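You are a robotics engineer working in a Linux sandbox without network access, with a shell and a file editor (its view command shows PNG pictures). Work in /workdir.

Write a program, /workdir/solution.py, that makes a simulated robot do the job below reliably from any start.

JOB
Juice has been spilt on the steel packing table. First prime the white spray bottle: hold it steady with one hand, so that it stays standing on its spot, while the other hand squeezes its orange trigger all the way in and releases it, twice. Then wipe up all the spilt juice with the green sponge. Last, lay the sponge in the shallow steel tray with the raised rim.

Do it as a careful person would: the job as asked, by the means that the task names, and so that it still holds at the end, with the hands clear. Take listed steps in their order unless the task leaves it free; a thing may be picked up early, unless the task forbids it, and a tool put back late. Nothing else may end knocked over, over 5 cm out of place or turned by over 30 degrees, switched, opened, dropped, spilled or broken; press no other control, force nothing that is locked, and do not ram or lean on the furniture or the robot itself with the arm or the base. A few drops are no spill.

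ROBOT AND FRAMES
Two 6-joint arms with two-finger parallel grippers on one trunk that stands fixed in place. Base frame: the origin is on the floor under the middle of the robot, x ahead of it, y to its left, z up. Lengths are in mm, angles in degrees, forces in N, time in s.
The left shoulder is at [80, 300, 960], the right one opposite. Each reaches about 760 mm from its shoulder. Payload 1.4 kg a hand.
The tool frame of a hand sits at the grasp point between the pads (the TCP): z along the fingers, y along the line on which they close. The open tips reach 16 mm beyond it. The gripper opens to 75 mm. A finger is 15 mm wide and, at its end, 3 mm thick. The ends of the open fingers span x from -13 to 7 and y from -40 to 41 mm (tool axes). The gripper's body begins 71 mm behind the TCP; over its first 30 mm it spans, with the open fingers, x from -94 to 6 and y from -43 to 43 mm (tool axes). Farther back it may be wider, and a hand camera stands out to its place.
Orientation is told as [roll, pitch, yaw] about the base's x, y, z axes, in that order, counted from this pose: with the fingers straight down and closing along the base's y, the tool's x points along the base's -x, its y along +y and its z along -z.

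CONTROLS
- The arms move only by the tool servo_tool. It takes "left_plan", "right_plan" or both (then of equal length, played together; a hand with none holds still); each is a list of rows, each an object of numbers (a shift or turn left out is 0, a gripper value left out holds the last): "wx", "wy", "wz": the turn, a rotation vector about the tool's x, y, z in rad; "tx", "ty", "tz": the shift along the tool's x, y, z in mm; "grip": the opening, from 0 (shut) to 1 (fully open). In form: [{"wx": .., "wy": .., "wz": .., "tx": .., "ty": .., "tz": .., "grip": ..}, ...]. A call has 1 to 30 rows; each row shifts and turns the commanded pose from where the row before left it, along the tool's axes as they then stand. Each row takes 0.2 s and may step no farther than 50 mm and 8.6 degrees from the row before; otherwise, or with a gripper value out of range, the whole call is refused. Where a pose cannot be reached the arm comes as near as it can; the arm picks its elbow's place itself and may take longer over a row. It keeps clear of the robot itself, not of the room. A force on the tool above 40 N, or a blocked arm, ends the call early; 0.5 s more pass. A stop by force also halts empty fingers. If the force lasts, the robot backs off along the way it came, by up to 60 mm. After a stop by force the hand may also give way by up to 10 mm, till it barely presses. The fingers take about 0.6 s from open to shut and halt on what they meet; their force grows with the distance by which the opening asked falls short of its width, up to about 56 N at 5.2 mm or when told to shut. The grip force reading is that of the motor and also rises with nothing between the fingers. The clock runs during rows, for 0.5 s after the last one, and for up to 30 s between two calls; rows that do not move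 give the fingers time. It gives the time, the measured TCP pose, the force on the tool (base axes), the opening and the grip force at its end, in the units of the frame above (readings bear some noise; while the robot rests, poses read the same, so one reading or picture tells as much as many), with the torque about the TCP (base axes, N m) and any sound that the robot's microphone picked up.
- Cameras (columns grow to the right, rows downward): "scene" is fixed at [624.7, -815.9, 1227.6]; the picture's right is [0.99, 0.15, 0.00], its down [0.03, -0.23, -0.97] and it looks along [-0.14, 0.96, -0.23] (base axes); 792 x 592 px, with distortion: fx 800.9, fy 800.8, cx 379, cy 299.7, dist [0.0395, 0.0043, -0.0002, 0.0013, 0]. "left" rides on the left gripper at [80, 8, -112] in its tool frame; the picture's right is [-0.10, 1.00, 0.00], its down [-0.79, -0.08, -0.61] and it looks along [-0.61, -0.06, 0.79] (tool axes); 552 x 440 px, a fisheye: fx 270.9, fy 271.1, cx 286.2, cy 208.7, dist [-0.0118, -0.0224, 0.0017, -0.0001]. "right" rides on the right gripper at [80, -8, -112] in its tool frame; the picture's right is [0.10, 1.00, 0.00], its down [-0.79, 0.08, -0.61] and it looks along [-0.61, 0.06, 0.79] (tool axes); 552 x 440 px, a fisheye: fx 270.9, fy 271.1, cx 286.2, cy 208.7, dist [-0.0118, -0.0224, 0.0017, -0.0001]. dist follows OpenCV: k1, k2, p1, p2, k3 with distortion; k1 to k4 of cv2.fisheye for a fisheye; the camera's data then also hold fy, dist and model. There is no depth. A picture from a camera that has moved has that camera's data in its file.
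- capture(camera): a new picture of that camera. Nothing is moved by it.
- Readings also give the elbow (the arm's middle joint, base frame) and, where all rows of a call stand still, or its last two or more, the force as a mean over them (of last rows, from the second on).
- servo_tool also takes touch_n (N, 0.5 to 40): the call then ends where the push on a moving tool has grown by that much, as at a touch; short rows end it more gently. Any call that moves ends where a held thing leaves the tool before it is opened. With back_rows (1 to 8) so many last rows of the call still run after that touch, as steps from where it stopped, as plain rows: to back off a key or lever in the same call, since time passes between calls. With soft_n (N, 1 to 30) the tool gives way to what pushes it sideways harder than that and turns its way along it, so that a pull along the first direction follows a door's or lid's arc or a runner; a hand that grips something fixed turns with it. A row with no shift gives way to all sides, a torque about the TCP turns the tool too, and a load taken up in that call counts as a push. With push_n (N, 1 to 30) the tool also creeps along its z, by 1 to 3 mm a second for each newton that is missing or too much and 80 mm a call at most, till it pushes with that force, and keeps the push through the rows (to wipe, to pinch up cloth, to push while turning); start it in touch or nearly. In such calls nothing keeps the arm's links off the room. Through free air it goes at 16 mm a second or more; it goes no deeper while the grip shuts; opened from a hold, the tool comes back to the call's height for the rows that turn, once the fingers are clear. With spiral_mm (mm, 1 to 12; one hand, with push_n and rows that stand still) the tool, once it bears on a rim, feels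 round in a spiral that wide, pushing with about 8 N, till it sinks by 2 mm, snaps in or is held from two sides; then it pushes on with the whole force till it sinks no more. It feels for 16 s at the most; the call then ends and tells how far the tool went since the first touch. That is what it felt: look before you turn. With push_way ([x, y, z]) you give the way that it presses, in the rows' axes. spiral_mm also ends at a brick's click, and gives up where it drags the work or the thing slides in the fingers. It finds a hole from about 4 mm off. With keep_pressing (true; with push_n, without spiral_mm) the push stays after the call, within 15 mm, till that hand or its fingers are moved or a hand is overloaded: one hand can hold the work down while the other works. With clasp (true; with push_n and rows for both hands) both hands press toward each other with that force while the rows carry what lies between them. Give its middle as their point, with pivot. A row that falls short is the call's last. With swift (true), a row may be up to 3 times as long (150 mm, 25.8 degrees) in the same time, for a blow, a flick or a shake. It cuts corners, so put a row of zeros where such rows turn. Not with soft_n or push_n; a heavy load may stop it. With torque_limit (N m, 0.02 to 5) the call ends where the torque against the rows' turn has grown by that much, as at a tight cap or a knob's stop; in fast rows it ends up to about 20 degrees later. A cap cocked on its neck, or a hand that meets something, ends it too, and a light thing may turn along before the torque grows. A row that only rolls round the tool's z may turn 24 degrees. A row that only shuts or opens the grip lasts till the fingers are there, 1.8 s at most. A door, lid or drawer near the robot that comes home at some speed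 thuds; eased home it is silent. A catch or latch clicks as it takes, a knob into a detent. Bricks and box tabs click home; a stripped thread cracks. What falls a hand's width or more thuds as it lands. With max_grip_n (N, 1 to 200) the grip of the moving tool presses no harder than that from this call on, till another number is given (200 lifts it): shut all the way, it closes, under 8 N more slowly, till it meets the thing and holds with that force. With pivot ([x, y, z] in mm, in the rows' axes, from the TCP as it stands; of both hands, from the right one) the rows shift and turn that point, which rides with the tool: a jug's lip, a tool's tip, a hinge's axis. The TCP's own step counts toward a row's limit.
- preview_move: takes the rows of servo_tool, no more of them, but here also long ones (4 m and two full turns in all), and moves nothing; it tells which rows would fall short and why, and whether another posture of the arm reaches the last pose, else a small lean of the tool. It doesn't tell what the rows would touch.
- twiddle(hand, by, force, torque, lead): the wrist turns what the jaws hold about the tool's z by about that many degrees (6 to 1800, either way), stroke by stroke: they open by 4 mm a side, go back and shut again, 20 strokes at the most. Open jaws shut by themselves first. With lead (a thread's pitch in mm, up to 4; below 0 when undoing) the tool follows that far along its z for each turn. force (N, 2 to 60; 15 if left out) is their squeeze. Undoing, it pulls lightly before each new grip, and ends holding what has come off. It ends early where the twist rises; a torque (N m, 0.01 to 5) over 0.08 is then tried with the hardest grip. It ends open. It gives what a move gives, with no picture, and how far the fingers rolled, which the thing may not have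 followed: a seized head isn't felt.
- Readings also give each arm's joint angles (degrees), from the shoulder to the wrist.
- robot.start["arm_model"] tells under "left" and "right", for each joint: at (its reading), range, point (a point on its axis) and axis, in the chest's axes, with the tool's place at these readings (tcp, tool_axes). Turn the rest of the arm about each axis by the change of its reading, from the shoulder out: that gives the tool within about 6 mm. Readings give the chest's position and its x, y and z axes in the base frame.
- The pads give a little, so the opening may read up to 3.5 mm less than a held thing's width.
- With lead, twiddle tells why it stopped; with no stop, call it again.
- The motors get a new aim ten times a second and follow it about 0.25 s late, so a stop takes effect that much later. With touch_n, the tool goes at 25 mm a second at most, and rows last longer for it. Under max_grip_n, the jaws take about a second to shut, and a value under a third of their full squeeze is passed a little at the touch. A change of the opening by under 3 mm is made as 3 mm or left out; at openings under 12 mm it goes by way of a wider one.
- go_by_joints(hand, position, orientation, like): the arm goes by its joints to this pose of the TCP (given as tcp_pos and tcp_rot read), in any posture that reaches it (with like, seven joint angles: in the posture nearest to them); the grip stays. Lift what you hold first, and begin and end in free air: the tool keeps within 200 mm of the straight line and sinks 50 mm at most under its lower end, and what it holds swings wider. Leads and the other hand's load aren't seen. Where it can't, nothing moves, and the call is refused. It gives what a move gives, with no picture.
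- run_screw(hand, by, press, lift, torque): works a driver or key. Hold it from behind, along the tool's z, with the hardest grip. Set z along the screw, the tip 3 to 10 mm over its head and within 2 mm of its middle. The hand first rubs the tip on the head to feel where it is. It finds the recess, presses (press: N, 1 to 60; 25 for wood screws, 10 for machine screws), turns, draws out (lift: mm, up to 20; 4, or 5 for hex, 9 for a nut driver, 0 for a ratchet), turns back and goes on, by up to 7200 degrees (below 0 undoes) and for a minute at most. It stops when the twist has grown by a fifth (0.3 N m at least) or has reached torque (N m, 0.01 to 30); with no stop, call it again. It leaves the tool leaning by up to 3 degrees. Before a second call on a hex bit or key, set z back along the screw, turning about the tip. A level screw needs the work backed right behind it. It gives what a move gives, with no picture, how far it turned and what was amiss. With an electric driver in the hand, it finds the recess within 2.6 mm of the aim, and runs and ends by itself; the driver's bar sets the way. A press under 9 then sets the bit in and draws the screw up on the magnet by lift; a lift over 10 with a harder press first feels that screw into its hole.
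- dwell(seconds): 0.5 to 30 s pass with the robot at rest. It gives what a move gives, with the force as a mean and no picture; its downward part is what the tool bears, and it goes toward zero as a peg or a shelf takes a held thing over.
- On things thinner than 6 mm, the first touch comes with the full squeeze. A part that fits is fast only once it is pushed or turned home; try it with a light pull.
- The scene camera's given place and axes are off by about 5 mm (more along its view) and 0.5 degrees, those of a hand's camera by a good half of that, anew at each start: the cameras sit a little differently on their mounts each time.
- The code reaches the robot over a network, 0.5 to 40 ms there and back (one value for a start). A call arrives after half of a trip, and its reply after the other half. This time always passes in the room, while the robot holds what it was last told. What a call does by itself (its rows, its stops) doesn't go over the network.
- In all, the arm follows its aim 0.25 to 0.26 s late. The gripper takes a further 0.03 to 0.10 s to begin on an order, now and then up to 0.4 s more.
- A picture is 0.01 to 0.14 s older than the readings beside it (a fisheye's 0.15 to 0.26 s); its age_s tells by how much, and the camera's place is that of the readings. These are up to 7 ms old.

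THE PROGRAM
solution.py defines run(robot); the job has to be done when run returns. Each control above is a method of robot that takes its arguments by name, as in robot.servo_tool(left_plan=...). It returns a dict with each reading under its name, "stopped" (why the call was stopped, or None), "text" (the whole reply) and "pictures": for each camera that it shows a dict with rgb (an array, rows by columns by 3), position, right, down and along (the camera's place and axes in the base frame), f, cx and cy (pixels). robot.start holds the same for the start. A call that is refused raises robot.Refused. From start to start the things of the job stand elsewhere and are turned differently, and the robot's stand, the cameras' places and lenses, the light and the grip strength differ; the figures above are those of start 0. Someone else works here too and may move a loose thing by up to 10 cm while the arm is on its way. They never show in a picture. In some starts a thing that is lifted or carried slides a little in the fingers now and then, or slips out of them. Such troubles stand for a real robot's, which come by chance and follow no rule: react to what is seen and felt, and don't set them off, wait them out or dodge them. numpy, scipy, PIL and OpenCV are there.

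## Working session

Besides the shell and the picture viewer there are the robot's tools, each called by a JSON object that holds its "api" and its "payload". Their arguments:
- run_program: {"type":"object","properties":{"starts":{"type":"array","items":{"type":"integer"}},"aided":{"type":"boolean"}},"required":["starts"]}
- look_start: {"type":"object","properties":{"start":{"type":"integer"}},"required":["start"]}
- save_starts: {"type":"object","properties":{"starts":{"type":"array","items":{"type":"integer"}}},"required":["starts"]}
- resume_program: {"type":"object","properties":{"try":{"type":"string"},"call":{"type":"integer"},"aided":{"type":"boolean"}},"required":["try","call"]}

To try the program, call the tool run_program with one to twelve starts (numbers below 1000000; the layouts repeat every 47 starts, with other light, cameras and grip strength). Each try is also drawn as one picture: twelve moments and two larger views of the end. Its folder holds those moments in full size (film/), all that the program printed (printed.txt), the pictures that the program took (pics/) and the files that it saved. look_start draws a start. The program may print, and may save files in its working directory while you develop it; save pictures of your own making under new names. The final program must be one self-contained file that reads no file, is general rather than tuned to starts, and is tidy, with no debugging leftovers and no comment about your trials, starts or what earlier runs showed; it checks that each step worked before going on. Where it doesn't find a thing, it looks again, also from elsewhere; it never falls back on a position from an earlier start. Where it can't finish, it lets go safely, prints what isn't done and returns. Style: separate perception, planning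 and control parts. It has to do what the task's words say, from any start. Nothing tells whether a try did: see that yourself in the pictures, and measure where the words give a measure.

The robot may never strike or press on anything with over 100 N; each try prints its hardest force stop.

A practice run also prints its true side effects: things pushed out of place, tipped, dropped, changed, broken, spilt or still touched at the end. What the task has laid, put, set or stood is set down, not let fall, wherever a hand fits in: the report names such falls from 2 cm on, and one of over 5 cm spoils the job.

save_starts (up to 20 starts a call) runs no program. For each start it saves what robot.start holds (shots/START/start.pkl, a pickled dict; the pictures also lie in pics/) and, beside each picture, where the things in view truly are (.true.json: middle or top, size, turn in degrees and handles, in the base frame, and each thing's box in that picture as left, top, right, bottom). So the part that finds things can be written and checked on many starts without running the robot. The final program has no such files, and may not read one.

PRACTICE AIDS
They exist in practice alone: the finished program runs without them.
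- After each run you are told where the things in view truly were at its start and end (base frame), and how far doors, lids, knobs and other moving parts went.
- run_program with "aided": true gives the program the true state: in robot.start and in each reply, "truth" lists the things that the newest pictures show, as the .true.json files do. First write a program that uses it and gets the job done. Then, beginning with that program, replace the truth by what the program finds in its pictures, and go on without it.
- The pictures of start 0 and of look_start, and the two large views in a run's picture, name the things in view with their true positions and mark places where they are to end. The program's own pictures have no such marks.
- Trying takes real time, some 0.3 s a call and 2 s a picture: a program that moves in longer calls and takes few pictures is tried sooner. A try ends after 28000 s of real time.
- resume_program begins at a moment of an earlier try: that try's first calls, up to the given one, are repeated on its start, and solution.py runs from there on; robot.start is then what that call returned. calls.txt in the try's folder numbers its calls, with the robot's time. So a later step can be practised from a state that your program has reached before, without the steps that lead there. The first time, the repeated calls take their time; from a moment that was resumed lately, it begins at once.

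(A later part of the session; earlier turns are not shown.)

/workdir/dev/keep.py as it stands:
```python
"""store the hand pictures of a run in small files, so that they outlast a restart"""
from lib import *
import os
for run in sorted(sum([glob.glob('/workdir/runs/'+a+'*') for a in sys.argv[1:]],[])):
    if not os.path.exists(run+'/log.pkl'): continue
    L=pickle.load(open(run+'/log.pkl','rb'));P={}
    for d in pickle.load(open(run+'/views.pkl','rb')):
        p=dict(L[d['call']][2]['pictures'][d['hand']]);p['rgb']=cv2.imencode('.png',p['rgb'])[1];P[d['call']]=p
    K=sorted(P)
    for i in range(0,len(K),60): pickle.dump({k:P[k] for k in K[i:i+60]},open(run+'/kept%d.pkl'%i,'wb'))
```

{"api": "run_program", "payload": {"starts": [371,344,351,377], "aided": true}}

```text
start 371: the program ran to its end; ended at 366 s after 290 calls; force stops 0; side effects: none; picture: runs/038_start371/film.png
truly, at the start (base frame, mm): spray bottle middle [821.0, 183.0, 1035.0], turned 179.0 degrees; third spray bottle trigger middle [857.0, 182.0, 1125.0], turned to -0.0 degrees (shut 0.0, open 20.0); sponge middle [480.0, 130.0, 915.0]; shallow steel tray middle [618.0, -201.0, 911.0], turned -2.0 degrees; label scale print button middle [596.0, -488.0, 919.0], slid to -0.0 (shut 0.0, open 3.0); label scale tare button middle [596.0, -522.0, 919.0], slid to -0.0 (shut 0.0, open 3.0); label scale middle [706.0, -430.0, 909.0], turned -90.0 degrees; label scale pan middle [730.0, -430.0, 929.0], slid to 0.2 (shut 0.0, open 9.0)
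truly, at the end (base frame, mm): spray bottle middle [823.0, 184.0, 1035.0], turned 178.0 degrees; third spray bottle trigger middle [859.0, 183.0, 1125.0], turned to -0.0 degrees (shut 0.0, open 20.0); sponge middle [480.0, 130.0, 915.0]; shallow steel tray middle [618.0, -201.0, 911.0], turned -2.0 degrees; bag sealer bar middle [763.0, 23.0, 1019.0], turned to 22.0 degrees (shut 0.0, open 22.0); stopcock middle [1023.0, 320.0, 1140.0], turned to 0.0 degrees (shut 90.0, open 0.0); granola pouch middle [1029.0, 170.0, 995.0], turned -90.0 degrees; granola pouch middle [1029.0, 55.0, 995.0], turned -90.0 degrees
truly, parts that move: third spray bottle trigger turns from 0 (shut) to 20 (open) degrees: -0 at the start, -0 to 20 on the way, -0 at the end; label scale print button slides from 0 (shut) to 3 (open) mm: -0 at the start, -0 to -0 on the way, -0 at the end; label scale tare button slides from 0 (shut) to 3 (open) mm: -0 at the start, -0 to -0 on the way, -0 at the end; label scale pan slides from 0 (shut) to 9 (open) mm: 0.2 at the start, 0.2 to 0.2 on the way, 0.2 at the end; bag sealer bar turns from 0 (shut) to 22 (open) degrees: 22 at the start, 22 to 22 on the way, 22 at the end; stopcock turns from 90 (shut) to 0 (open) degrees: 0 at the start, 0 to 0 on the way, 0 at the end
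The two hands cannot both get at the bottle as it stands; for the priming it is moved by 142 mm and turned by 45 degrees.
Done.
cpu 82.5 calls 291

start 344: the program ran to its end; ended at 703 s after 525 calls; force stops 0; side effects: none; picture: runs/038_start344/film.png
truly, at the start (base frame, mm): spray bottle middle [820.0, 189.0, 1035.0], turned 11.0 degrees; third spray bottle trigger middle [784.0, 182.0, 1125.0], turned to -0.0 degrees (shut 0.0, open 20.0); sponge middle [480.0, 130.0, 915.0]; shallow steel tray middle [612.0, -196.0, 911.0], turned 87.0 degrees; label scale print button middle [601.0, -488.0, 919.0], slid to -0.0 (shut 0.0, open 3.0); label scale tare button middle [601.0, -522.0, 919.0], slid to -0.0 (shut 0.0, open 3.0); label scale middle [711.0, -430.0, 909.0], turned -90.0 degrees
truly, at the end (base frame, mm): spray bottle middle [829.0, 183.0, 1035.0], turned 9.0 degrees; third spray bottle trigger middle [793.0, 177.0, 1125.0], turned to -0.0 degrees (shut 0.0, open 20.0); sponge middle [480.0, 130.0, 915.0]; shallow steel tray middle [612.0, -196.0, 911.0], turned 87.0 degrees; bag sealer bar middle [763.0, 23.0, 1019.0], turned to 22.0 degrees (shut 0.0, open 22.0); stopcock middle [1023.0, 320.0, 1140.0], turned to 0.0 degrees (shut 90.0, open 0.0); granola pouch middle [1034.0, 170.0, 995.0], turned -90.0 degrees; granola pouch middle [1034.0, 55.0, 995.0], turned -90.0 degrees
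truly, parts that move: third spray bottle trigger turns from 0 (shut) to 20 (open) degrees: -0 at the start, -0 to 20 on the way, -0 at the end; label scale print button slides from 0 (shut) to 3 (open) mm: -0 at the start, -0 to -0 on the way, -0 at the end; label scale tare button slides from 0 (shut) to 3 (open) mm: -0 at the start, -0 to -0 on the way, -0 at the end; bag sealer bar turns from 0 (shut) to 22 (open) degrees: 22 at the start, 22 to 22 on the way, 22 at the end; stopcock turns from 90 (shut) to 0 (open) degrees: 0 at the start, 0 to 0 on the way, 0 at the end
The two hands cannot both get at the bottle as it stands; for the priming it is moved by 161 mm and turned by 45 degrees.
priming the bottle: the bottle is not where it was
The two hands cannot both get at the bottle as it stands; for the priming it is moved by 171 mm and turned by 45 degrees.
leaving the bottle on its spot: the bottle is not in the hand
leaving the bottle on its spot: the bottle is not in the hand
leaving the bottle on its spot: the bottle is not in the hand
leaving the bottle on its spot: the bottle is not in the hand
leaving the bottle on its spot: the bottle is not in the hand
Done.
cpu 155.7 calls 526

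start 351: the program ran to its end; ended at 596 s after 454 calls; force stops 0; side effects: none; picture: runs/038_start351/film.png
truly, at the start (base frame, mm): spray bottle middle [819.0, 215.0, 1035.0], turned -159.0 degrees; third spray bottle trigger middle [854.0, 228.0, 1125.0], turned to -0.0 degrees (shut 0.0, open 20.0); sponge middle [480.0, 130.0, 915.0]; shallow steel tray middle [609.0, -217.0, 911.0], turned 176.0 degrees; label scale print button middle [596.0, -488.0, 919.0], slid to -0.0 (shut 0.0, open 3.0); label scale tare button middle [596.0, -522.0, 919.0], slid to -0.0 (shut 0.0, open 3.0); label scale middle [706.0, -430.0, 909.0], turned -90.0 degrees; label scale pan middle [730.0, -430.0, 929.0], slid to 0.2 (shut 0.0, open 9.0)
truly, at the end (base frame, mm): spray bottle middle [807.0, 206.0, 1035.0], turned -174.0 degrees; third spray bottle trigger middle [844.0, 210.0, 1125.0], turned to -0.0 degrees (shut 0.0, open 20.0); sponge middle [480.0, 130.0, 915.0]; shallow steel tray middle [609.0, -217.0, 911.0], turned 176.0 degrees; bag sealer bar middle [763.0, 23.0, 1019.0], turned to 22.0 degrees (shut 0.0, open 22.0); stopcock middle [1023.0, 320.0, 1140.0], turned to 0.0 degrees (shut 90.0, open 0.0); granola pouch middle [1029.0, 170.0, 995.0], turned -90.0 degrees
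truly, parts that move: third spray bottle trigger turns from 0 (shut) to 20 (open) degrees: -0 at the start, -0 to 20 on the way, -0 at the end; label scale print button slides from 0 (shut) to 3 (open) mm: -0 at the start, -0 to -0 on the way, -0 at the end; label scale tare button slides from 0 (shut) to 3 (open) mm: -0 at the start, -0 to -0 on the way, -0 at the end; label scale pan slides from 0 (shut) to 9 (open) mm: 0.2 at the start, 0.2 to 0.2 on the way, 0.2 at the end; bag sealer bar turns from 0 (shut) to 22 (open) degrees: 22 at the start, 21.9 to 22 on the way, 22 at the end; stopcock turns from 90 (shut) to 0 (open) degrees: 0 at the start, 0 to 0 on the way, 0 at the end
The two hands cannot both get at the bottle as it stands; for the priming it is moved by 148 mm and turned by 15 degrees.
priming the bottle: the bottle does not come off the table
The two hands cannot both get at the bottle as it stands; for the priming it is moved by 140 mm and turned by 30 degrees.
priming the bottle: the bottle has slid in the fingers
The two hands cannot both get at the bottle as it stands; for the priming it is moved by 138 mm and turned by 32 degrees.
leaving the bottle on its spot: the bottle is not in the hand
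Done.
cpu 124.1 calls 455

start 377: the program ran to its end; ended at 325 s after 258 calls; force stops 0; side effects: none; picture: runs/038_start377/film.png
truly, at the start (base frame, mm): spray bottle middle [821.0, 216.0, 1035.0], turned -172.0 degrees; third spray bottle trigger middle [858.0, 222.0, 1125.0], turned to -0.0 degrees (shut 0.0, open 20.0); sponge middle [480.0, 130.0, 915.0]; shallow steel tray middle [549.0, -190.0, 911.0], turned 176.0 degrees; label scale print button middle [606.0, -488.0, 919.0], slid to -0.0 (shut 0.0, open 3.0); label scale tare button middle [606.0, -522.0, 919.0], slid to -0.0 (shut 0.0, open 3.0); label scale middle [716.0, -430.0, 909.0], turned -90.0 degrees
truly, at the end (base frame, mm): spray bottle middle [823.0, 213.0, 1035.0], turned -174.0 degrees; third spray bottle trigger middle [859.0, 217.0, 1125.0], turned to -0.0 degrees (shut 0.0, open 20.0); sponge middle [480.0, 130.0, 915.0]; shallow steel tray middle [549.0, -190.0, 911.0], turned 176.0 degrees; bag sealer bar middle [763.0, 23.0, 1019.0], turned to 22.0 degrees (shut 0.0, open 22.0); stopcock middle [1023.0, 320.0, 1140.0], turned to 0.0 degrees (shut 90.0, open 0.0); granola pouch middle [1039.0, 170.0, 995.0], turned -90.0 degrees
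truly, parts that move: third spray bottle trigger turns from 0 (shut) to 20 (open) degrees: -0 at the start, -0 to 20 on the way, -0 at the end; label scale print button slides from 0 (shut) to 3 (open) mm: -0 at the start, -0 to -0 on the way, -0 at the end; label scale tare button slides from 0 (shut) to 3 (open) mm: -0 at the start, -0 to -0 on the way, -0 at the end; bag sealer bar turns from 0 (shut) to 22 (open) degrees: 22 at the start, 22 to 22 on the way, 22 at the end; stopcock turns from 90 (shut) to 0 (open) degrees: 0 at the start, 0 to 0 on the way, 0 at the end
The two hands cannot both get at the bottle as it stands; for the priming it is moved by 152 mm and turned by 30 degrees.
priming the bottle: the bottle has slid in the fingers
Done.
cpu 71.7 calls 259
```

```bash
cd /workdir && cp old/solution_final_035.py solution.py && (cd dev && python3 keep.py 038); for r in runs/038*; do echo $r; grep -E "TRUTH (way|rel)|carry|astray|SETBACK" $r/log.txt | sed -E 's/sealer \[[^]]*\]//; s/ +/ /g; s/trig.*//' | cut -c1-170; done
```

```text
runs/038_start344
12 29s carry left az175 dip-20 r0 z252 [-140. -80. -44.8]
17 52s SETBACK priming the bottle the bottle is not where it was
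23 69s carry left az175 dip-20 r0 z252 [-160. -60. -44.8]
66 126s TRUTH way [ 820.7 185.3 917. -173.5] est [ 818.4 186.7 907.2 -173.5] [ 822. 188. 1035.] yaw 7.0 tilt 0 foot 900.0 
105 172s TRUTH way [664.6 125.8 917. 146.4] est [667. 125.2 925.9 145.9] [ 667. 126. 1052.] yaw -34.0 tilt 1 foot 917.0 
112 182s TRUTH released [ 662. 126. 1035.] yaw -35.0 tilt 0 foot 900.0 
192 279s astray 167.48 46.75
192 279s carry left az-170 dip-24 r0 z251 [165.9 66.1 42.5]
233 325s TRUTH way [666.4 122.8 917. 154.7] est [662.2 121.3 915.7 154.3] [ 665. 124. 1045.] yaw -26.0 tilt 1 foot 910.0 
238 332s SETBACK leaving the bottle on its spot the bottle is not in the hand
247 349s astray 156.35 36.51
247 349s carry left az-170 dip-24 r0 z251 [163. 40.7 32.3]
286 394s SETBACK leaving the bottle on its spot the bottle is not in the hand
295 412s astray 156.15 27.52
295 412s carry left az-170 dip-24 r0 z251 [162.3 42.4 23.4]
338 459s TRUTH way [669.9 146.1 917. 172.3] est [667.9 144.3 915.7 172. ] [ 673. 149. 1044.] yaw -7.0 tilt 1 foot 908.0 
340 461s SETBACK leaving the bottle on its spot the bottle is not in the hand
349 478s astray 148.79 18.53
349 478s carry left az-180 dip-20 r0 z252 [152.8 34.3 14.5]
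384 518s TRUTH way [673.8 151.5 917. 172. ] est [671.4 154.9 914.6 172.3] [ 678. 156. 1043.] yaw -7.0 tilt 1 foot 907.0 
386 520s SETBACK leaving the bottle on its spot the bottle is not in the hand
395 536s astray 142.98 20.31
395 536s carry left az-180 dip-20 r0 z252 [147.6 30.8 16.2]
432 580s SETBACK leaving the bottle on its spot the bottle is not in the hand
441 597s astray 138.5 19.39
441 597s carry left az-180 dip-20 r0 z252 [142.5 33. 15.3]
478 638s TRUTH way [683.8 153.6 917. 170.9] est [684.1 153.2 921.3 170.9] [ 689. 157. 1050.] yaw -8.0 tilt 1 foot 915.0 
512 676s TRUTH way [ 828.5 186.1 917. -172.8] est [ 827.3 187.2 917.8 -172.3] [ 829. 182. 1044.] yaw 9.0 tilt 2 foot 908.0 
519 688s TRUTH released [ 829. 183. 1035.] yaw 9.0 tilt 0 foot 900.0 
525 703s astray 9.6 1.93
runs/038_start351
16 38s carry left az-15 dip-16 r0 z252 [-140. -48. 14.9]
63 96s SETBACK priming the bottle the bottle does not come off the table
74 121s carry left az0 dip-16 r0 z252 [-126.5 -59.3 29.6]
119 172s TRUTH way [810.4 220.7 917. 6. ] est [805.1 220.9 908.4 5.9] [ 804. 217. 1036.] yaw -172.0 tilt 1 foot 900.0 
126 180s SETBACK priming the bottle the bottle has slid in the fingers
137 206s carry left az0 dip-16 r0 z252 [-119.3 -69.1 31.5]
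182 258s TRUTH way [802. 223.9 917. 8.3] est [800.7 222.3 920.3 8.2] [ 799. 226. 1049.] yaw -172.0 tilt 1 foot 913.0 
220 300s TRUTH way [682.6 154.7 917. 36.5] est [682.1 155.6 925.2 36.7] [ 679. 157. 1059.] yaw -144.0 tilt 1 foot 923.0 
227 310s TRUTH released [ 676. 162. 1035.] yaw -143.0 tilt 0 foot 900.0 
318 421s astray 152.0 15.84
318 421s carry left az-5 dip-20 r0 z252 [142.7 52.5 -27.7]
352 464s TRUTH way [682.3 161.7 917. 33.2] est [679.9 161.1 914.5 33.3] [ 678. 163. 1046.] yaw -148.0 tilt 0 foot 911.0 
354 466s SETBACK leaving the bottle on its spot the bottle is not in the hand
363 482s astray 150.12 33.47
363 482s carry left az-15 dip-20 r0 z252 [136.2 59.2 -45.2]
400 527s TRUTH way [692.4 150.7 917. 42.8] est [693. 151.6 916.2 42.7] [ 690. 153. 1047.] yaw -140.0 tilt 1 foot 911.0 
441 569s TRUTH way [822.6 210.7 917. 9.5] est [825.6 209.8 913.9 9.5] [ 815. 207. 1036.] yaw -174.0 tilt 2 foot 899.0 
448 581s TRUTH released [ 807. 206. 1035.] yaw -174.0 tilt 0 foot 900.0 
454 596s astray 13.38 14.45
runs/038_start371
12 29s carry left az-5 dip-12 r0 z253 [-140. -24. 44.8]
60 86s TRUTH way [817. 179.9 917. -5.6] est [813. 179.3 920.5 -5.7] [ 817. 179. 1045.] yaw 175.0 tilt 0 foot 910.0 
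102 132s TRUTH way [678.9 157.8 917. 44.4] est [679.8 157.2 918.4 44.2] [ 686. 161. 1052.] yaw -135.0 tilt 1 foot 916.0 
109 141s TRUTH released [ 681. 167. 1035.] yaw -134.0 tilt 0 foot 900.0 
193 241s astray 141.35 46.62
193 241s carry left az-5 dip-16 r0 z252 [144.1 18.6 -46.4]
235 290s TRUTH way [678.4 163.9 917. 43.1] est [677.6 165. 916.9 42.9] [ 683. 168. 1046.] yaw -139.0 tilt 1 foot 910.0 
277 340s TRUTH way [821. 180.9 917. -0.1] est [817.5 180.9 917.2 -0.2] [ 824. 181. 1045.] yaw 178.0 tilt 1 foot 909.0 
284 352s TRUTH released [ 823. 184. 1035.] yaw 178.0 tilt 0 foot 900.0 
290 366s astray 0.83 1.34
runs/038_start377
12 28s carry left az-5 dip-16 r0 z252 [-140. -60. 29.8]
48 74s TRUTH way [823.1 212.3 917. 1.3] est [823.6 212. 920. 1.2] [ 824. 217. 1048.] yaw -178.0 tilt 1 foot 912.0 
84 114s TRUTH way [684.3 152.5 917. 38.1] est [683.7 151.5 918.8 38.8] [ 680. 153. 1047.] yaw -140.0 tilt 3 foot 909.0 
85 114s SETBACK priming the bottle the bottle has slid in the fingers
168 218s astray 159.14 33.53
168 218s carry left az-10 dip-20 r0 z252 [148.9 65.7 -33.4]
204 259s TRUTH way [679.6 144.4 917. 30.9] est [678. 145.9 916.8 31.1] [ 676. 149. 1048.] yaw -150.0 tilt 1 foot 912.0 
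245 298s TRUTH way [826.4 213. 917. 6.9] est [823.1 212.7 913.7 6.7] [ 825. 212. 1044.] yaw -174.0 tilt 0 foot 909.0 
252 310s TRUTH released [ 823. 213. 1035.] yaw -174.0 tilt 0 foot 900.0 
258 325s astray 2.76 1.31
```

```bash
cd /workdir && ls && wc -l src/*.py && cat build.sh final.sh && diff -r old/src_v6 src | head -300
```

```text
__pycache__
build.sh
dev
final.sh
old
pics
runs
shots
solution.py
src
start0
   178 src/a_geometry.py
   166 src/b_shapes.py
   261 src/c_vision.py
   430 src/d_find.py
   479 src/e_plan.py
   129 src/f_control.py
   424 src/g_job.py
  2067 total
#!/bin/sh
# build.sh [prime|wipe]
cd /workdir && cat src/*.py dev/logger.py > solution.py
[ "$1" = prime ] && echo "Wiper.wipe = Wiper.put_away = lambda s: None" >> solution.py
[ "$1" = wipe ] && echo "Primer.prime = lambda s: s.worker.survey(['bottle'], BOTTLE_VIEWS)" >> solution.py
python3 -m py_compile solution.py && wc -l solution.py
#!/bin/sh
# the finished program: the sources without the logging calls
cd /workdir && cat src/*.py | grep -vE '^\s*(LOG|TRUTH)\(' > solution.py
python3 -m py_compile solution.py && wc -l solution.py && ! grep -nE 'LOG|TRUTH|DESC|pickle|open\(' solution.py
diff -r old/src_v6/d_find.py src/d_find.py
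321c321
<     FAIR, GOOD = 0.48, 0.58
---
>     FAIR, GOOD, CLEAR = 0.48, 0.58, 0.68
413a414
>         """One picture has to show the thing well; in the others a clear outline will do."""
423,427c424,430
<         good = [entry for entry in best if entry[0] > self.GOOD]
<         LOG("find", name, [round(entry[0], 2) for entry in best])
<         for _, view, sighting in good:
<             self.estimate.observe(name, view, sighting)
<         return bool(good)
---
>         LOG("find", name, [round(entry[0], 2) for entry in best], [round(entry[2].share(least=120), 2) for entry in best])
>         if not best or best[0][0] <= self.GOOD:
>             return False
>         for rating, view, sighting in best:
>             if rating > self.GOOD or sighting.share(least=120) > self.CLEAR:
>                 self.estimate.observe(name, view, sighting)
>         return True
diff -r old/src_v6/e_plan.py src/e_plan.py
197a198,204
> def squared(tools):
>     """Grasps as they are once the jaws have shut, which turn the flat head square to themselves."""
>     on_head = tools[..., 2, 3] > (NECK_HEIGHT + HEAD_HEIGHT) / 2
>     skew = on_head * wrap(np.degrees(np.arctan2(tools[..., 1, 2], tools[..., 0, 2])), 180)
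>     return pose((upright(0, 0, 0, -skew) @ tools)[..., :3, :3], tools[..., :3, 3] * stacked(1, ~on_head, 1))
> 
> 
297,299c304,308
<     height = carry_height(start, goal)
<     costs = np.array([sum(approach_cost(scene, hand, end, pool) for end in (start, goal)) for hand in HANDS])
<     costs += np.linalg.norm(pool.tool[:, :2, 3], axis=1) / 3
---
>     height, held = carry_height(start, goal), pool._replace(tool=squared(pool.tool))
>     costs = np.array([approach_cost(scene, hand, start, pool) + approach_cost(scene, hand, goal, held)
>                       for hand in HANDS])
>     off_axis = np.linalg.norm(pool.tool[:, :2, 3], axis=1)
>     costs += off_axis / 3
301a311
>         load = Load("bottle", HANDS[which], held.tool[index], held.width[index])
303,305c313,316
<             find_carry(scene, Load("bottle", HANDS[which], *some(pool, index)[:2]), start, goal, height)
<             return HANDS[which], some(pool, index)
<         costs[which, pool.tool[:, :3, 2] @ pool.tool[index, :3, 2] > 0.92] = PROHIBITIVE
---
>             find_carry(scene, load, start @ pool.tool[index] @ inverse(load.grasp), goal, height)
>             return load.hand, some(pool, index)
>         alike = pool.tool[:, :3, 2] @ pool.tool[index, :3, 2] > 0.92
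>         costs[which, alike & (off_axis < off_axis[index] + 3)] = PROHIBITIVE
311c322,323
<     for _, stand in other_stands(scene, spot, (-8, 0, 8), (-8, 0, 8), (-8, 0, 8)):
---
>     steps = range(-12, 13, 4)
>     for _, stand in other_stands(scene, spot, steps, steps, steps):
313c325
<             if max(gap(stand, spot)) < ON_SPOT - 5 and plan_carry(scene, stand):
---
>             if max(gap(stand, spot)) < ON_SPOT - 4 and plan_carry(scene, stand):
diff -r old/src_v6/g_job.py src/g_job.py
14c14
< PARKED = {hand: pose(aim(0, 58), (330, SIDE[hand] * 340, 1150)) for hand in HANDS}
---
> PARKED = {hand: pose(aim(0, 50), (330, SIDE[hand] * 340, 1150)) for hand in HANDS}
162c162
<         self.estimate.move("bottle", bottle, 4)
---
>         self.estimate.move("bottle", bottle @ hold.tool @ inverse(squared(hold.tool)), 4)
202a203
>             TRUTH("way %s est %s sealer %s" % tuple(np.round(np.r_[f[:3, 3], bearing(f[:3, 0])], 1) for f in (frame, worker.load_pose(load), self.estimate.place("sealer"))), "scene") if frame is way[-1] or frame is way[0] else None
241c242,243
<                 worker.eyes.find("bottle", [worker.eyes.look(hand)])
---
>                 views[HANDS.index(hand)] = worker.eyes.look(hand)
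>                 worker.eyes.find("bottle", views)
```

```bash
cd /workdir && cat src/e_plan.py
```

```text
# =============================================================================
# PLANNING
# =============================================================================

PROHIBITIVE, HANDLING = 100.0, 8.0
STANDOFF = 85.0
ON_SPOT = 17.0
LANE_WIDTH = 45.0
SPONGE_GRIP = 33.0
VIA_LOW, VIA_HIGH = np.radians([-40, -25, 30, -75, 15, -100]), np.radians([60, 90, 150, 78, 165, 100])


class Setback(Exception):
    """A step cannot go on as things stand."""


class Field:
    """The distance from some parts, tabulated."""

    MARGIN = 80.0

    def __init__(self, parts, step):
        corners = np.vstack([part.corners for part in parts])
        self.low, self.step = corners.min(0) - self.MARGIN, step
        inside = np.zeros(((corners.max(0) + self.MARGIN - self.low) / step).astype(int), bool)
        for part in parts:
            first, last = ((limit - self.low) // step for limit in (part.corners.min(0), part.corners.max(0)))
            cells = lattice(*map(np.arange, first, last + 2))
            for face in part.faces:
                cells = cells[(self.low + cells * step) @ face[:3] + face[3] < 0.4 * step]
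            inside[tuple(cells.astype(int).T)] = True
        self.table = np.float32(ndimage.distance_transform_edt(~inside) * step)

    def __call__(self, frame, points):
        cells = (apply(inverse(frame), points) - self.low) / self.step
        near = ((cells > 0) & (cells < np.array(self.table.shape) - 1)).all(-1)
        distance = np.full(near.shape, self.MARGIN)
        distance[near] = ndimage.map_coordinates(self.table, cells[near].T, order=1)
        return distance


@lru_cache(maxsize=None)
def field(name):
    return Field(*{"bottle": (BOTTLE, 2.0), "head": (BOTTLE[3:5], 2.0), "trigger": (TRIGGER, 2.0),
                   "sponge": (SPONGE, 3.0), "sealer": (SEALER + SEALER_LINK, 3.0), "tray": (TRAY, 4.0)}[name])


def shortfall(value, least, ample):
    """A cost that grows from 0 at an ample value to 3 at the least, and is prohibitive below that."""
    lack = np.maximum(ample - value, 0) / (ample - least)
    return np.where(lack <= 1, 3 * lack ** 2, PROHIBITIVE + 10 * lack)


def ball_gap(first, second):
    """The least distance between two sets of balls, each a pair of centres (..., n, 3) and radii."""
    (a, radii_a), (b, radii_b) = first, second
    a, b = (np.broadcast_to(c, np.broadcast_shapes(a.shape[:-2], b.shape[:-2], (1,)) + c.shape[-2:]) for c in (a, b))
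    return np.array([(cdist(*pair) - radii_a[:, None] - radii_b).min() for pair in zip(a, b)])


def clear_of(name, balls, which=slice(None)):
    """How far some of the balls, given in a thing's frame, stay from it."""
    return (field(name)(pose(), balls[0][..., which, :]) - balls[1][which]).min(-1)


Load = namedtuple("Load", "name hand grasp opening")


class Scene:
    """The things on the table, the spill and the arms' joint offsets, as the planners take them."""

    def __init__(self, places, offsets, spill):
        self.places, self.offsets, self.spill = places, offsets, spill

    def without(self, name):
        return Scene({key: frame for key, frame in self.places.items() if key != name}, self.offsets, self.spill)

    def reach(self, hand, tools):
        """Joints for the poses, and a cost of their nearness to the arm's limits."""
        joints, spare, room = solve(hand, tools, self.offsets[hand])
        return joints, shortfall(spare, 4, 20) + shortfall(room, 2, 12)

    def clearance(self, balls, above_table=slice(None)):
        """How far sets of balls stay from the things, and some of them from the table."""
        centres, radii = balls
        distance = np.full(centres.shape[:-1], Field.MARGIN)
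        distance[..., above_table] = centres[..., above_table, 2] - TABLE_Z
        for name, frame in self.places.items():
            distance = np.minimum(distance, field(name)(frame, centres))
        return (distance - radii).min(-1)

    def arm_cost(self, hand, tools, opening):
        joints, cost = self.reach(hand, tools)
        return cost + shortfall(self.clearance(arm_balls(hand, joints, opening), BEHIND_FINGERS), 8, 25)

    def thing_cost(self, name, frames):
        return shortfall(self.without(name).clearance((apply(frames, SKIN[name]), 0), slice(0)), 5, 18)

    def load_cost(self, load, frames):
        """The cost of holding a load at each of the frames."""
        return (self.without(load.name).arm_cost(load.hand, frames @ load.grasp, load.opening)
                + self.thing_cost(load.name, frames))

    def from_spill(self, frames):
        return cdist(frames[:, :2, 3], self.spill[::5, :2]).min(1, initial=math.inf)


# ----- grasps on the bottle, in its frame -----

Grasps = namedtuple("Grasps", "tool width entry cost")


def some(grasps, which):
    return Grasps(*(values[which] for values in grasps))


def entry_cost(tools, opening):
    """A cost of how near the open hand comes to the bottle on its way in."""
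    sweep = [hand_balls(tools @ shift(z=-back), opening) for back in (0, 10, 25)]
    return (shortfall(clear_of("bottle", sweep[0], BEHIND_FINGERS), 7, 16)
            + shortfall(np.min([clear_of("bottle", balls, FINGERS) for balls in sweep], 0), 3, 7))


def overlap(tools, points):
    """How far the fingers' faces reach over the best covered of the points."""
    x, _, z = np.moveaxis((points - tools[:, None, :3, 3]) @ tools[:, :3, :3], -1, 0)
    return np.min([5 - x, FINGER_TIP - z, 0.69 * x - 0.72 * z + 12.3, 0.83 * x - 0.56 * z + 15], 0).max(1)


@lru_cache(maxsize=None)
def squeeze_grasps():
    """Pinches across trigger and neck, each attitude at the height and depth that suit it best."""
    side, skew, dip, roll = lattice((-1, 1), range(-21, 22, 7), range(-24, 25, 8), (0, 6, 12)).T
    axes = aim(90 * side + skew, dip, -side * roll)
    across = axes[:, :, 1] * np.sign(axes[:, :1, 1])
    front = across @ TRIGGER_KNEE + 7 * np.abs(across[:, 1])
    back = np.minimum(207 * across[:, 2] - COLLAR_RADIUS, 192 * across[:, 2] - NECK_RADIUS)
    tools, costs = [], []
    for height, depth in lattice(range(194, 211, 2), range(-8, 5, 3)):
        middle = np.array([15.0, 0.0, height])
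        tool = pose(axes, middle + across * ((front + back) / 2 - across @ middle)[:, None]) @ shift(z=depth)
        squeezed = hand_balls(shift(*-TRIGGER_STROKE / 2 * across.T) @ tool, front - back - TRIGGER_STROKE)
        headroom = [clear_of("head", balls, FINGERS) for balls in (hand_balls(tool, FULL_OPENING), squeezed)]
        tools.append(tool)
        costs.append(entry_cost(tool, FULL_OPENING) + shortfall(np.min(headroom, 0), 3, 9)
                     + shortfall(overlap(tool, lattice((42,), (0,), range(210, 225, 2))), 1, 8)
                     + shortfall(overlap(tool, lattice((-15,), (0,), range(188, 223, 2))), 4, 9))
    best = np.argmin(costs, 0), np.arange(len(axes))
    cost = np.array(costs)[best] + (skew / 11) ** 2 + (dip / 30) ** 2 + (roll / 18) ** 2
    return some(Grasps(np.array(tools)[best], front - back, np.full(len(cost), FULL_OPENING), cost), cost < PROHIBITIVE)


def bottle_grasps(azimuths, dips, heights):
    """Grasps on the body, shoulder, neck or head; at a depth of 1 the bottle's axis is between the pads."""
    azimuth, dip, level, depth = lattice(azimuths, dips, range(len(heights)), (0.15, 0.3, 0.5, 0.75, 1.0)).T
    height = np.take(heights, level.astype(int))
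    on_head = height == HEAD_HEIGHT
    sections = [HEAD_SECTION if z == HEAD_HEIGHT else bottle_section(z - 6, len(HEAD_SECTION)) for z in heights]
    rim = np.array(sections)[level.astype(int)] @ (1, 1j, 0) * np.exp(-1j * np.radians(azimuth))[:, None]
    nearest = rim.real.min(1)
    tips = 14 + (1 - depth) * nearest
    rows, slip, contacts = np.arange(len(rim)), 0, []
    for side in (-1, 1):
        index = np.where(rim.real < tips[:, None] - 3, side * rim.imag, -np.inf).argmax(1)
        contacts.append((rim[rows, index], np.roll(rim, -1, 1)[rows, index] - rim[rows, index - 1]))
    (first, _), (second, _) = contacts
    skew = np.degrees(np.abs(np.angle((second - first) / 1j)))
    for contact, tangent in contacts:
        slant = np.degrees(np.abs(np.arcsin(np.cos(np.angle(tangent / (second - first))))))
        slip = np.maximum(slip, slant * (contact.real > tips - 8) * ~on_head)
    skew = np.where(on_head, 1.4 * np.abs(wrap(azimuth, 180)), skew)
    middle = (tips + 0.5j * (first + second).imag) * np.exp(1j * np.radians(azimuth))
    tool = pose(aim(azimuth, dip), stacked(middle.real, middle.imag, height - dip / 8)) @ shift(z=-FINGER_TIP)
    width = np.where(on_head, np.ptp(HEAD_SECTION[:, 1]), (second - first).imag)
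    shut, entry = hand_balls(tool, width), np.where(height == NECK_HEIGHT, 2 * COLLAR_RADIUS + 13, FULL_OPENING)
    spare = np.minimum(clear_of("trigger", shut, FINGERS), np.where(on_head, math.inf, clear_of("head", shut, FINGERS)))
    cost = (3 * shortfall(-skew, -29, 0) + shortfall(-slip, -22, -4) + shortfall(tips - nearest, 10, 30) + on_head
            + (dip / 60) ** 2 + entry_cost(tool, entry) + shortfall(spare, 4, 9))
    return some(Grasps(tool, width, entry, cost), cost < PROHIBITIVE)


@lru_cache(maxsize=None)
def hold_grasps():
    """Firm grasps anywhere on the bottle."""
    heights = (60, 90, 105, 120, 135, 150, 165, NECK_HEIGHT, HEAD_HEIGHT)
    grasps = bottle_grasps(range(-180, 180, 10), range(-24, 61, 12), heights)
    return some(grasps, grasps.cost < 3)


@lru_cache(maxsize=None)
def carry_grasps():
    """Grasps on the neck or head, since the tapering shoulder would slip from the fingers."""
    return bottle_grasps(range(-180, 180, 5), (-24, -20, -16, -12, 0, 12, 24, 36), (NECK_HEIGHT, HEAD_HEIGHT))


def squared(tools):
    """Grasps as they are once the jaws have shut, which turn the flat head square to themselves."""
    on_head = tools[..., 2, 3] > (NECK_HEIGHT + HEAD_HEIGHT) / 2
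    skew = on_head * wrap(np.degrees(np.arctan2(tools[..., 1, 2], tools[..., 0, 2])), 180)
    return pose((upright(0, 0, 0, -skew) @ tools)[..., :3, :3], tools[..., :3, 3] * stacked(1, ~on_head, 1))


def approach_cost(scene, hand, bottle, grasps, limit=PROHIBITIVE):
    """The cost of bringing the open hand to each of the grasps on a bottle that stands so; those that
    are over the limit for their reach alone are not looked into."""
    tools = bottle @ grasps.tool
    cost = scene.reach(hand, tools)[1]
    near = grasps.cost + cost < limit
    if near.any():
        cost[near] = np.max([scene.without("bottle").arm_cost(hand, tools[near] @ shift(z=-back), FULL_OPENING)
                             for back in (0, 30, STANDOFF)], 0)
    return grasps.cost + cost


def crowding_cost(holder_balls, hand, tools, least=10):
    """A cost of how near a hand comes to the holding arm on its way in to each of the poses."""
    postures = [solve(hand, tools @ shift(z=-back))[0] for back in (0, 30, 70)]
    gaps = [ball_gap(holder_balls, arm_balls(hand, joints, FULL_OPENING)) for joints in postures]
    return 1.5 * shortfall(np.min(gaps, 0), least, 26)


Priming = namedtuple("Priming", "cost stand holder hold squeeze", defaults=[None] * 4)


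def plan_roles(scene, stand, limit, random):
    """The best hold for one hand and squeeze for the other with the bottle at stand, if under limit."""
    best, firm = Priming(limit), hold_grasps()
    for holder, squeezer in OTHER.items():
        roles = ((holder, firm), (squeezer, squeeze_grasps()))
        bounds = [approach_cost(scene, hand, stand, pool, 0).min() for hand, pool in roles]
        if sum(bounds) >= best.cost:
            continue
        pairs = np.add.outer(*(approach_cost(scene, hand, stand, pool, best.cost - bound)
                               for (hand, pool), bound in zip(roles, bounds[::-1])))
        cheap = np.argwhere(pairs < best.cost)
        if len(cheap):
            holds, squeezes = cheap[np.argsort(pairs[tuple(cheap.T)] + 2 * np.log(random.random(len(cheap))))[:600]].T
            hold, squeeze = some(firm, holds), some(squeeze_grasps(), squeezes)
            balls = arm_balls(holder, solve(holder, stand @ hold.tool)[0], hold.width)
            cost = pairs[holds, squeezes] + crowding_cost(balls, squeezer, stand @ squeeze.tool)
            if cost.min() < best.cost:
                best = Priming(cost.min(), stand, holder, some(hold, cost.argmin()), some(squeeze, cost.argmin()))
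    return best


def departure_cost(spot, stands):
    """A cost of the bottle's being turned on its spot, and a much higher one of its being off it."""
    turned, _, _, away = np.moveaxis(np.linalg.norm(stands - spot, axis=-2), -1, 0)
    return 2 * turned + np.interp(away, (0, 10, 43, 53, 300), (0, 1, 9, 24, 40))


def other_stands(scene, spot, x, y, yaws):
    """Poses of the bottle round its spot and where it now stands, with their costs, the cheapest first."""
    here = scene.places["bottle"]
    places = np.vstack([here[:3, 3], spot[:3, 3] + lattice(x, y, (0,))])
    stands = pose((spot @ upright(0, 0, 0, yaws))[:, None, :3, :3], places).reshape(-1, 4, 4)
    cost = (departure_cost(spot, stands) + [carry_height(here, stand) / 5 for stand in stands]
            + scene.thing_cost("bottle", stands) + shortfall(scene.from_spill(stands), 45, 60))
    return [(cost[index], stands[index]) for index in np.argsort(cost) if cost[index] < PROHIBITIVE]


def plan_priming(scene, spot, random):
    """How to prime the bottle as it stands. Only if the two hands cannot both get at it well is it
    turned on its spot first, and only if that will not do either is it brought within their reach."""
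    here = scene.places["bottle"]
    best = plan_roles(scene, here, 12, random)
    best = best if best.holder else plan_roles(scene, here, 25, random)
    least = best.cost + departure_cost(spot, here) - HANDLING if best.holder else PROHIBITIVE
    nearer = -np.r_[0:50:8, 60:220:20]
    patience = 40
    for cost, stand in other_stands(scene, spot, nearer, np.sign(spot[1, 3]) * nearer, range(-90, 91, 15)):
        if cost + 2 >= least or not patience:
            break
        plan = plan_roles(scene, stand, min(least - cost, 12), random)
        if plan.holder and max(gap(stand, here)) > 7:
            patience -= 1
            with suppress(Setback):
                plan_carry(scene, stand)
                best, least = plan, plan.cost + cost
    if not best.holder:
        raise Setback("no way was found for both hands to get at the bottle")
    return best


def plan_squeeze(scene, hand, planned, holder_balls):
    """A squeeze near the planned one that suits where the bottle and the holding hand turn out to be."""
    bottle, pool = scene.places["bottle"], squeeze_grasps()
    cost = (approach_cost(scene, hand, bottle, pool) + crowding_cost(holder_balls, hand, bottle @ pool.tool, 7)
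            + np.linalg.norm((pool.tool - planned.tool)[:, :3, :3], axis=(1, 2)))
    if cost.min() >= PROHIBITIVE:
        raise Setback("the second hand cannot get at the trigger")
    return some(pool, cost.argmin())


def carry_height(start, goal):
    return 17.0 if gap(start, goal)[0] > 4 else 0.0


def plan_carry(scene, goal):
    """A hand and a grasp with which the bottle can be taken to goal."""
    start, pool = scene.places["bottle"], carry_grasps()
    height, held = carry_height(start, goal), pool._replace(tool=squared(pool.tool))
    costs = np.array([approach_cost(scene, hand, start, pool) + approach_cost(scene, hand, goal, held)
                      for hand in HANDS])
    off_axis = np.linalg.norm(pool.tool[:, :2, 3], axis=1)
    costs += off_axis / 3
    while costs.min() < PROHIBITIVE:
        which, index = np.unravel_index(costs.argmin(), costs.shape)
        load = Load("bottle", HANDS[which], held.tool[index], held.width[index])
        with suppress(Setback):
            find_carry(scene, load, start @ pool.tool[index] @ inverse(load.grasp), goal, height)
            return load.hand, some(pool, index)
        alike = pool.tool[:, :3, 2] @ pool.tool[index, :3, 2] > 0.92
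        costs[which, alike & (off_axis < off_axis[index] + 3)] = PROHIBITIVE
    raise Setback("no hand can take the bottle there")


def plan_return(scene, spot):
    """A pose on the bottle's spot that it can be taken to."""
    steps = range(-12, 13, 4)
    for _, stand in other_stands(scene, spot, steps, steps, steps):
        with suppress(Setback):
            if max(gap(stand, spot)) < ON_SPOT - 4 and plan_carry(scene, stand):
                return stand
    raise Setback("no hand can take the bottle back")


# ----- the sponge -----

def put_cost(scene, load, frames):
    """The cost of lowering a load to each of the frames and letting go, or of taking it from there."""
    opened = load._replace(opening=FULL_OPENING)
    return np.max([scene.load_cost(opened, shift(z=height) @ frames) for height in (0, 35, 70)], 0)


def cheapest(cost, frames):
    return cost.min(initial=PROHIBITIVE), list(frames[np.argsort(cost)[:1]])


def headings(hand, point):
    """Yaws of the sponge that a hand may manage at a point."""
    return bearing(point[:2] - (TURRET_X, SIDE[hand] * TURRET_Y)) + np.arange(-60, 61, 10)


def plan_strokes(wet, scene, load):
    """The cost of taking the sponge sideways over the wet points, lane by lane, and its poses on the way.
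    Lanes are cut short where something is in the way; each point should get well under the sponge."""
    choices = [(PROHIBITIVE, [])]
    for yaw, aside in lattice(headings(load.hand, wet.mean(0)), (-20, 0, 20)):
        frame = upright(*wet.mean(0), yaw)
        spots = apply(inverse(frame), wet[::1 + len(wet) // 500])[:, :2]
        (near, right), (far, left) = spots.min(0) - (8, 16), spots.max(0) + (8, 16)
        borders = np.linspace(near, far, math.ceil((far - near) / LANE_WIDTH) + 1)
        path, costs = [], []
        for index, lane in enumerate((borders[1:] + borders[:-1]) / 2 + aside):
            stops = stacked(lane, np.linspace(right, left, 19)[::(-1) ** index])
            cost = scene.load_cost(load, frame @ shift(*stops.T))
            runs = ndimage.label(cost < PROHIBITIVE)[0]
            if runs.any():
                longest = runs == np.bincount(runs)[1:].argmax() + 1
                path += list(stops[longest])
                costs += list(cost[longest])
        if path:
            cover = (SPONGE_SIZE[:2] / 2 - np.abs(spots[:, None] - path)).min(2).max(1)
            missed = (np.clip(24 - cover.min(), 0, 30) / 5) ** 2 + 40 * np.mean(cover < 8)
            choices.append((np.mean(costs) + abs(aside) / 10 + missed, list(frame @ shift(*np.transpose(path)))))
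    return min(choices, key=lambda choice: choice[0])


def plan_laying(scene, load):
    """The cost of laying the sponge in the tray, and the pose for it there."""
    tray = scene.places["tray"]
    x, y, yaw = lattice(np.arange(-30, 31, 10), np.arange(-20, 21, 10), headings(load.hand, tray[:3, 3])).T
    frames = tray @ upright(x, y, TRAY_FLOOR, yaw - bearing(tray[:3, 0]))
    cost = put_cost(scene, load, frames) + (x ** 2 + y ** 2) / 15 ** 2
    return cheapest(cost, frames)


def sponge_grasp(end, dip, back):
    """A grasp across the sponge, with the fingertips well above the table."""
    axes = aim(0, dip)
    return upright(0, 0, 0, end) @ pose(axes, (-back, 0, 8 - (axes @ (5, 0, FINGER_TIP))[2]))


def plan_rest(table, scene, load):
    """The cost of putting the sponge aside, and a pose for it on the table's known part (a hull), if
    possible one that is off the spill and from which a hand can take it to the tray."""
    middle = scene.spill.mean(0)
    x, y, yaw = lattice(*[middle[axis] + np.arange(-160, 161, 20) for axis in (0, 1)], headings(load.hand, middle)).T
    frames = upright(x, y, TABLE_Z, yaw)
    inside, away = -(stacked(x, y, 1) @ table.equations.T).max(1), scene.from_spill(frames)
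    cost = shortfall(inside, 20, 40) + np.interp(away, (0, 60, 65, 80, 200), (30, 18, 5, 2.5, 6.5))
    frames, cost = frames[cost < PROHIBITIVE], cost[cost < PROHIBITIVE]
    cost += put_cost(scene, load, frames)
    frames, cost = frames[cost < PROHIBITIVE], cost[cost < PROHIBITIVE]
    onward = np.full(len(frames), 40.0)
    for next_load in (Load("sponge", hand, sponge_grasp(0, 45, 3), SPONGE_GRIP) for hand in HANDS):
        onward = np.minimum(onward, plan_laying(scene, next_load)[0] + put_cost(scene, next_load, frames))
    return cheapest(cost + onward, frames)


def poses_for(use, scene, load):
    """The sponge's poses for a use, which is one of the planners above."""
    cost, frames = use(scene, load)
    if cost >= PROHIBITIVE:
        raise Setback("there is no room for the sponge")
    return frames


def plan_sponge_grasp(scene, use, height):
    """The hand and grasp that serve best for taking the sponge, carrying it at height and using it."""
    start, choices = scene.places["sponge"], []
    for hand in HANDS:
        for end, dip, back in lattice((0, 180), (41, 45, 50, 57, 65), (3, 13, 23)):
            load = Load("sponge", hand, sponge_grasp(end, dip, back), SPONGE_GRIP)
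            tools = shift(z=[0, 35, 70]) @ start @ load.grasp
            cost = scene.without("sponge").arm_cost(hand, tools, FULL_OPENING).max()
            if cost < PROHIBITIVE:
                more, frames = use(scene, load)
                choices.append((cost + more + (back / 12) ** 2 + ((dip - 60) / 15) ** 2, load, frames))
    for cost, load, frames in sorted(choices, key=lambda choice: choice[0]):
        with suppress(Setback):
            if cost < PROHIBITIVE and find_carry(scene, load, start, frames[0], height):
                return load
    raise Setback("no hand can take the sponge to where it is needed")


# ----- ways through free air -----

def find_way(scene, hand, start, goal, other_arm, random):
    """Tool poses that lead from the joints start to the joints goal, clear of all."""
    def margin(joints):
        balls = arm_balls(hand, joints, FULL_OPENING)
        return np.minimum(scene.clearance(balls), ball_gap(balls, other_arm))

    def leg(first, second):
        return np.linspace(first, second, 2 + int(np.abs(second - first).max() / math.radians(2.5)))[1:]

    def passable(joints):
        away = cdist(forward(hand, joints)[0][:, :3, 3], forward(hand, ends)[0][:, :3, 3])
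        return (margin(joints) > np.minimum(28, (at_ends - 3 + 0.08 * away).min(1))).all()

    ends = np.array([start, goal])
    at_ends = margin(ends)
    for attempt in range(400 if at_ends[1] > 4 else 0):
        detour = random.normal(0, 1, (2, 6)) * math.radians(1.5 * math.sqrt(attempt))
        stops = np.linspace(start, goal, 4)[1:3] + detour * 0.5 + detour[::-1] * 0.5 * (attempt % 2)
        stops = [start, *np.clip(stops, np.minimum(VIA_LOW, ends.min(0)), np.maximum(VIA_HIGH, ends.max(0))), goal]
        joints = np.vstack([leg(*pair) for pair in zip(stops, stops[1:])])
        if passable(joints[::5]) and passable(joints):
            return list(forward(hand, joints)[0])
    raise Setback(f"the {hand} hand has no clear way")


def find_carry(scene, load, start, goal, height):
    """Poses of a load that lead from start to goal at a height above the table, clear of all."""
    yaw = bearing(start[:3, 0])
    ends = np.array([(*start[:2, 3], yaw), (*goal[:2, 3], yaw + bearing((inverse(start) @ goal)[:3, 0]))])
    line = np.linspace(*ends, 2 + int(np.linalg.norm(ends[1] - ends[0]) / 12))
    around = lattice(*map(np.arange, ends.min(0) - (75, 75, 45), ends.max(0) + (80, 80, 50), [15] * 3))
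    for stations in (line, np.vstack([line, around])):
        frames = upright(*stations.T[:2], TABLE_Z + height, stations[:, 2])
        cost = scene.reach(load.hand, frames @ load.grasp)[1]
        cost[cost < PROHIBITIVE] = scene.load_cost(load, frames[cost < PROHIBITIVE])
        cost[[0, len(line) - 1]] = np.minimum(cost[[0, len(line) - 1]], 6)
        if cost.max() < cost[[0, len(line) - 1]].max() + 1 and stations is line:
            return list(frames)
    free = np.flatnonzero(cost < PROHIBITIVE)
    first, second = free[cKDTree(stations[free]).query_pairs(27, output_type="ndarray").T]
    effort = (1 + np.linalg.norm(stations[first] - stations[second], axis=1)) * (1 + cost[first] + cost[second])
    total, before = dijkstra(csr_matrix((effort, (first, second)), (len(cost),) * 2), False, 0, True)
    way = [len(line) - 1]
    if np.isinf(total[way[0]]):
        raise Setback(f"there is no clear way for the {load.name}")
    while way[0]:
        way.insert(0, before[way[0]])
    return list(frames[way])
```

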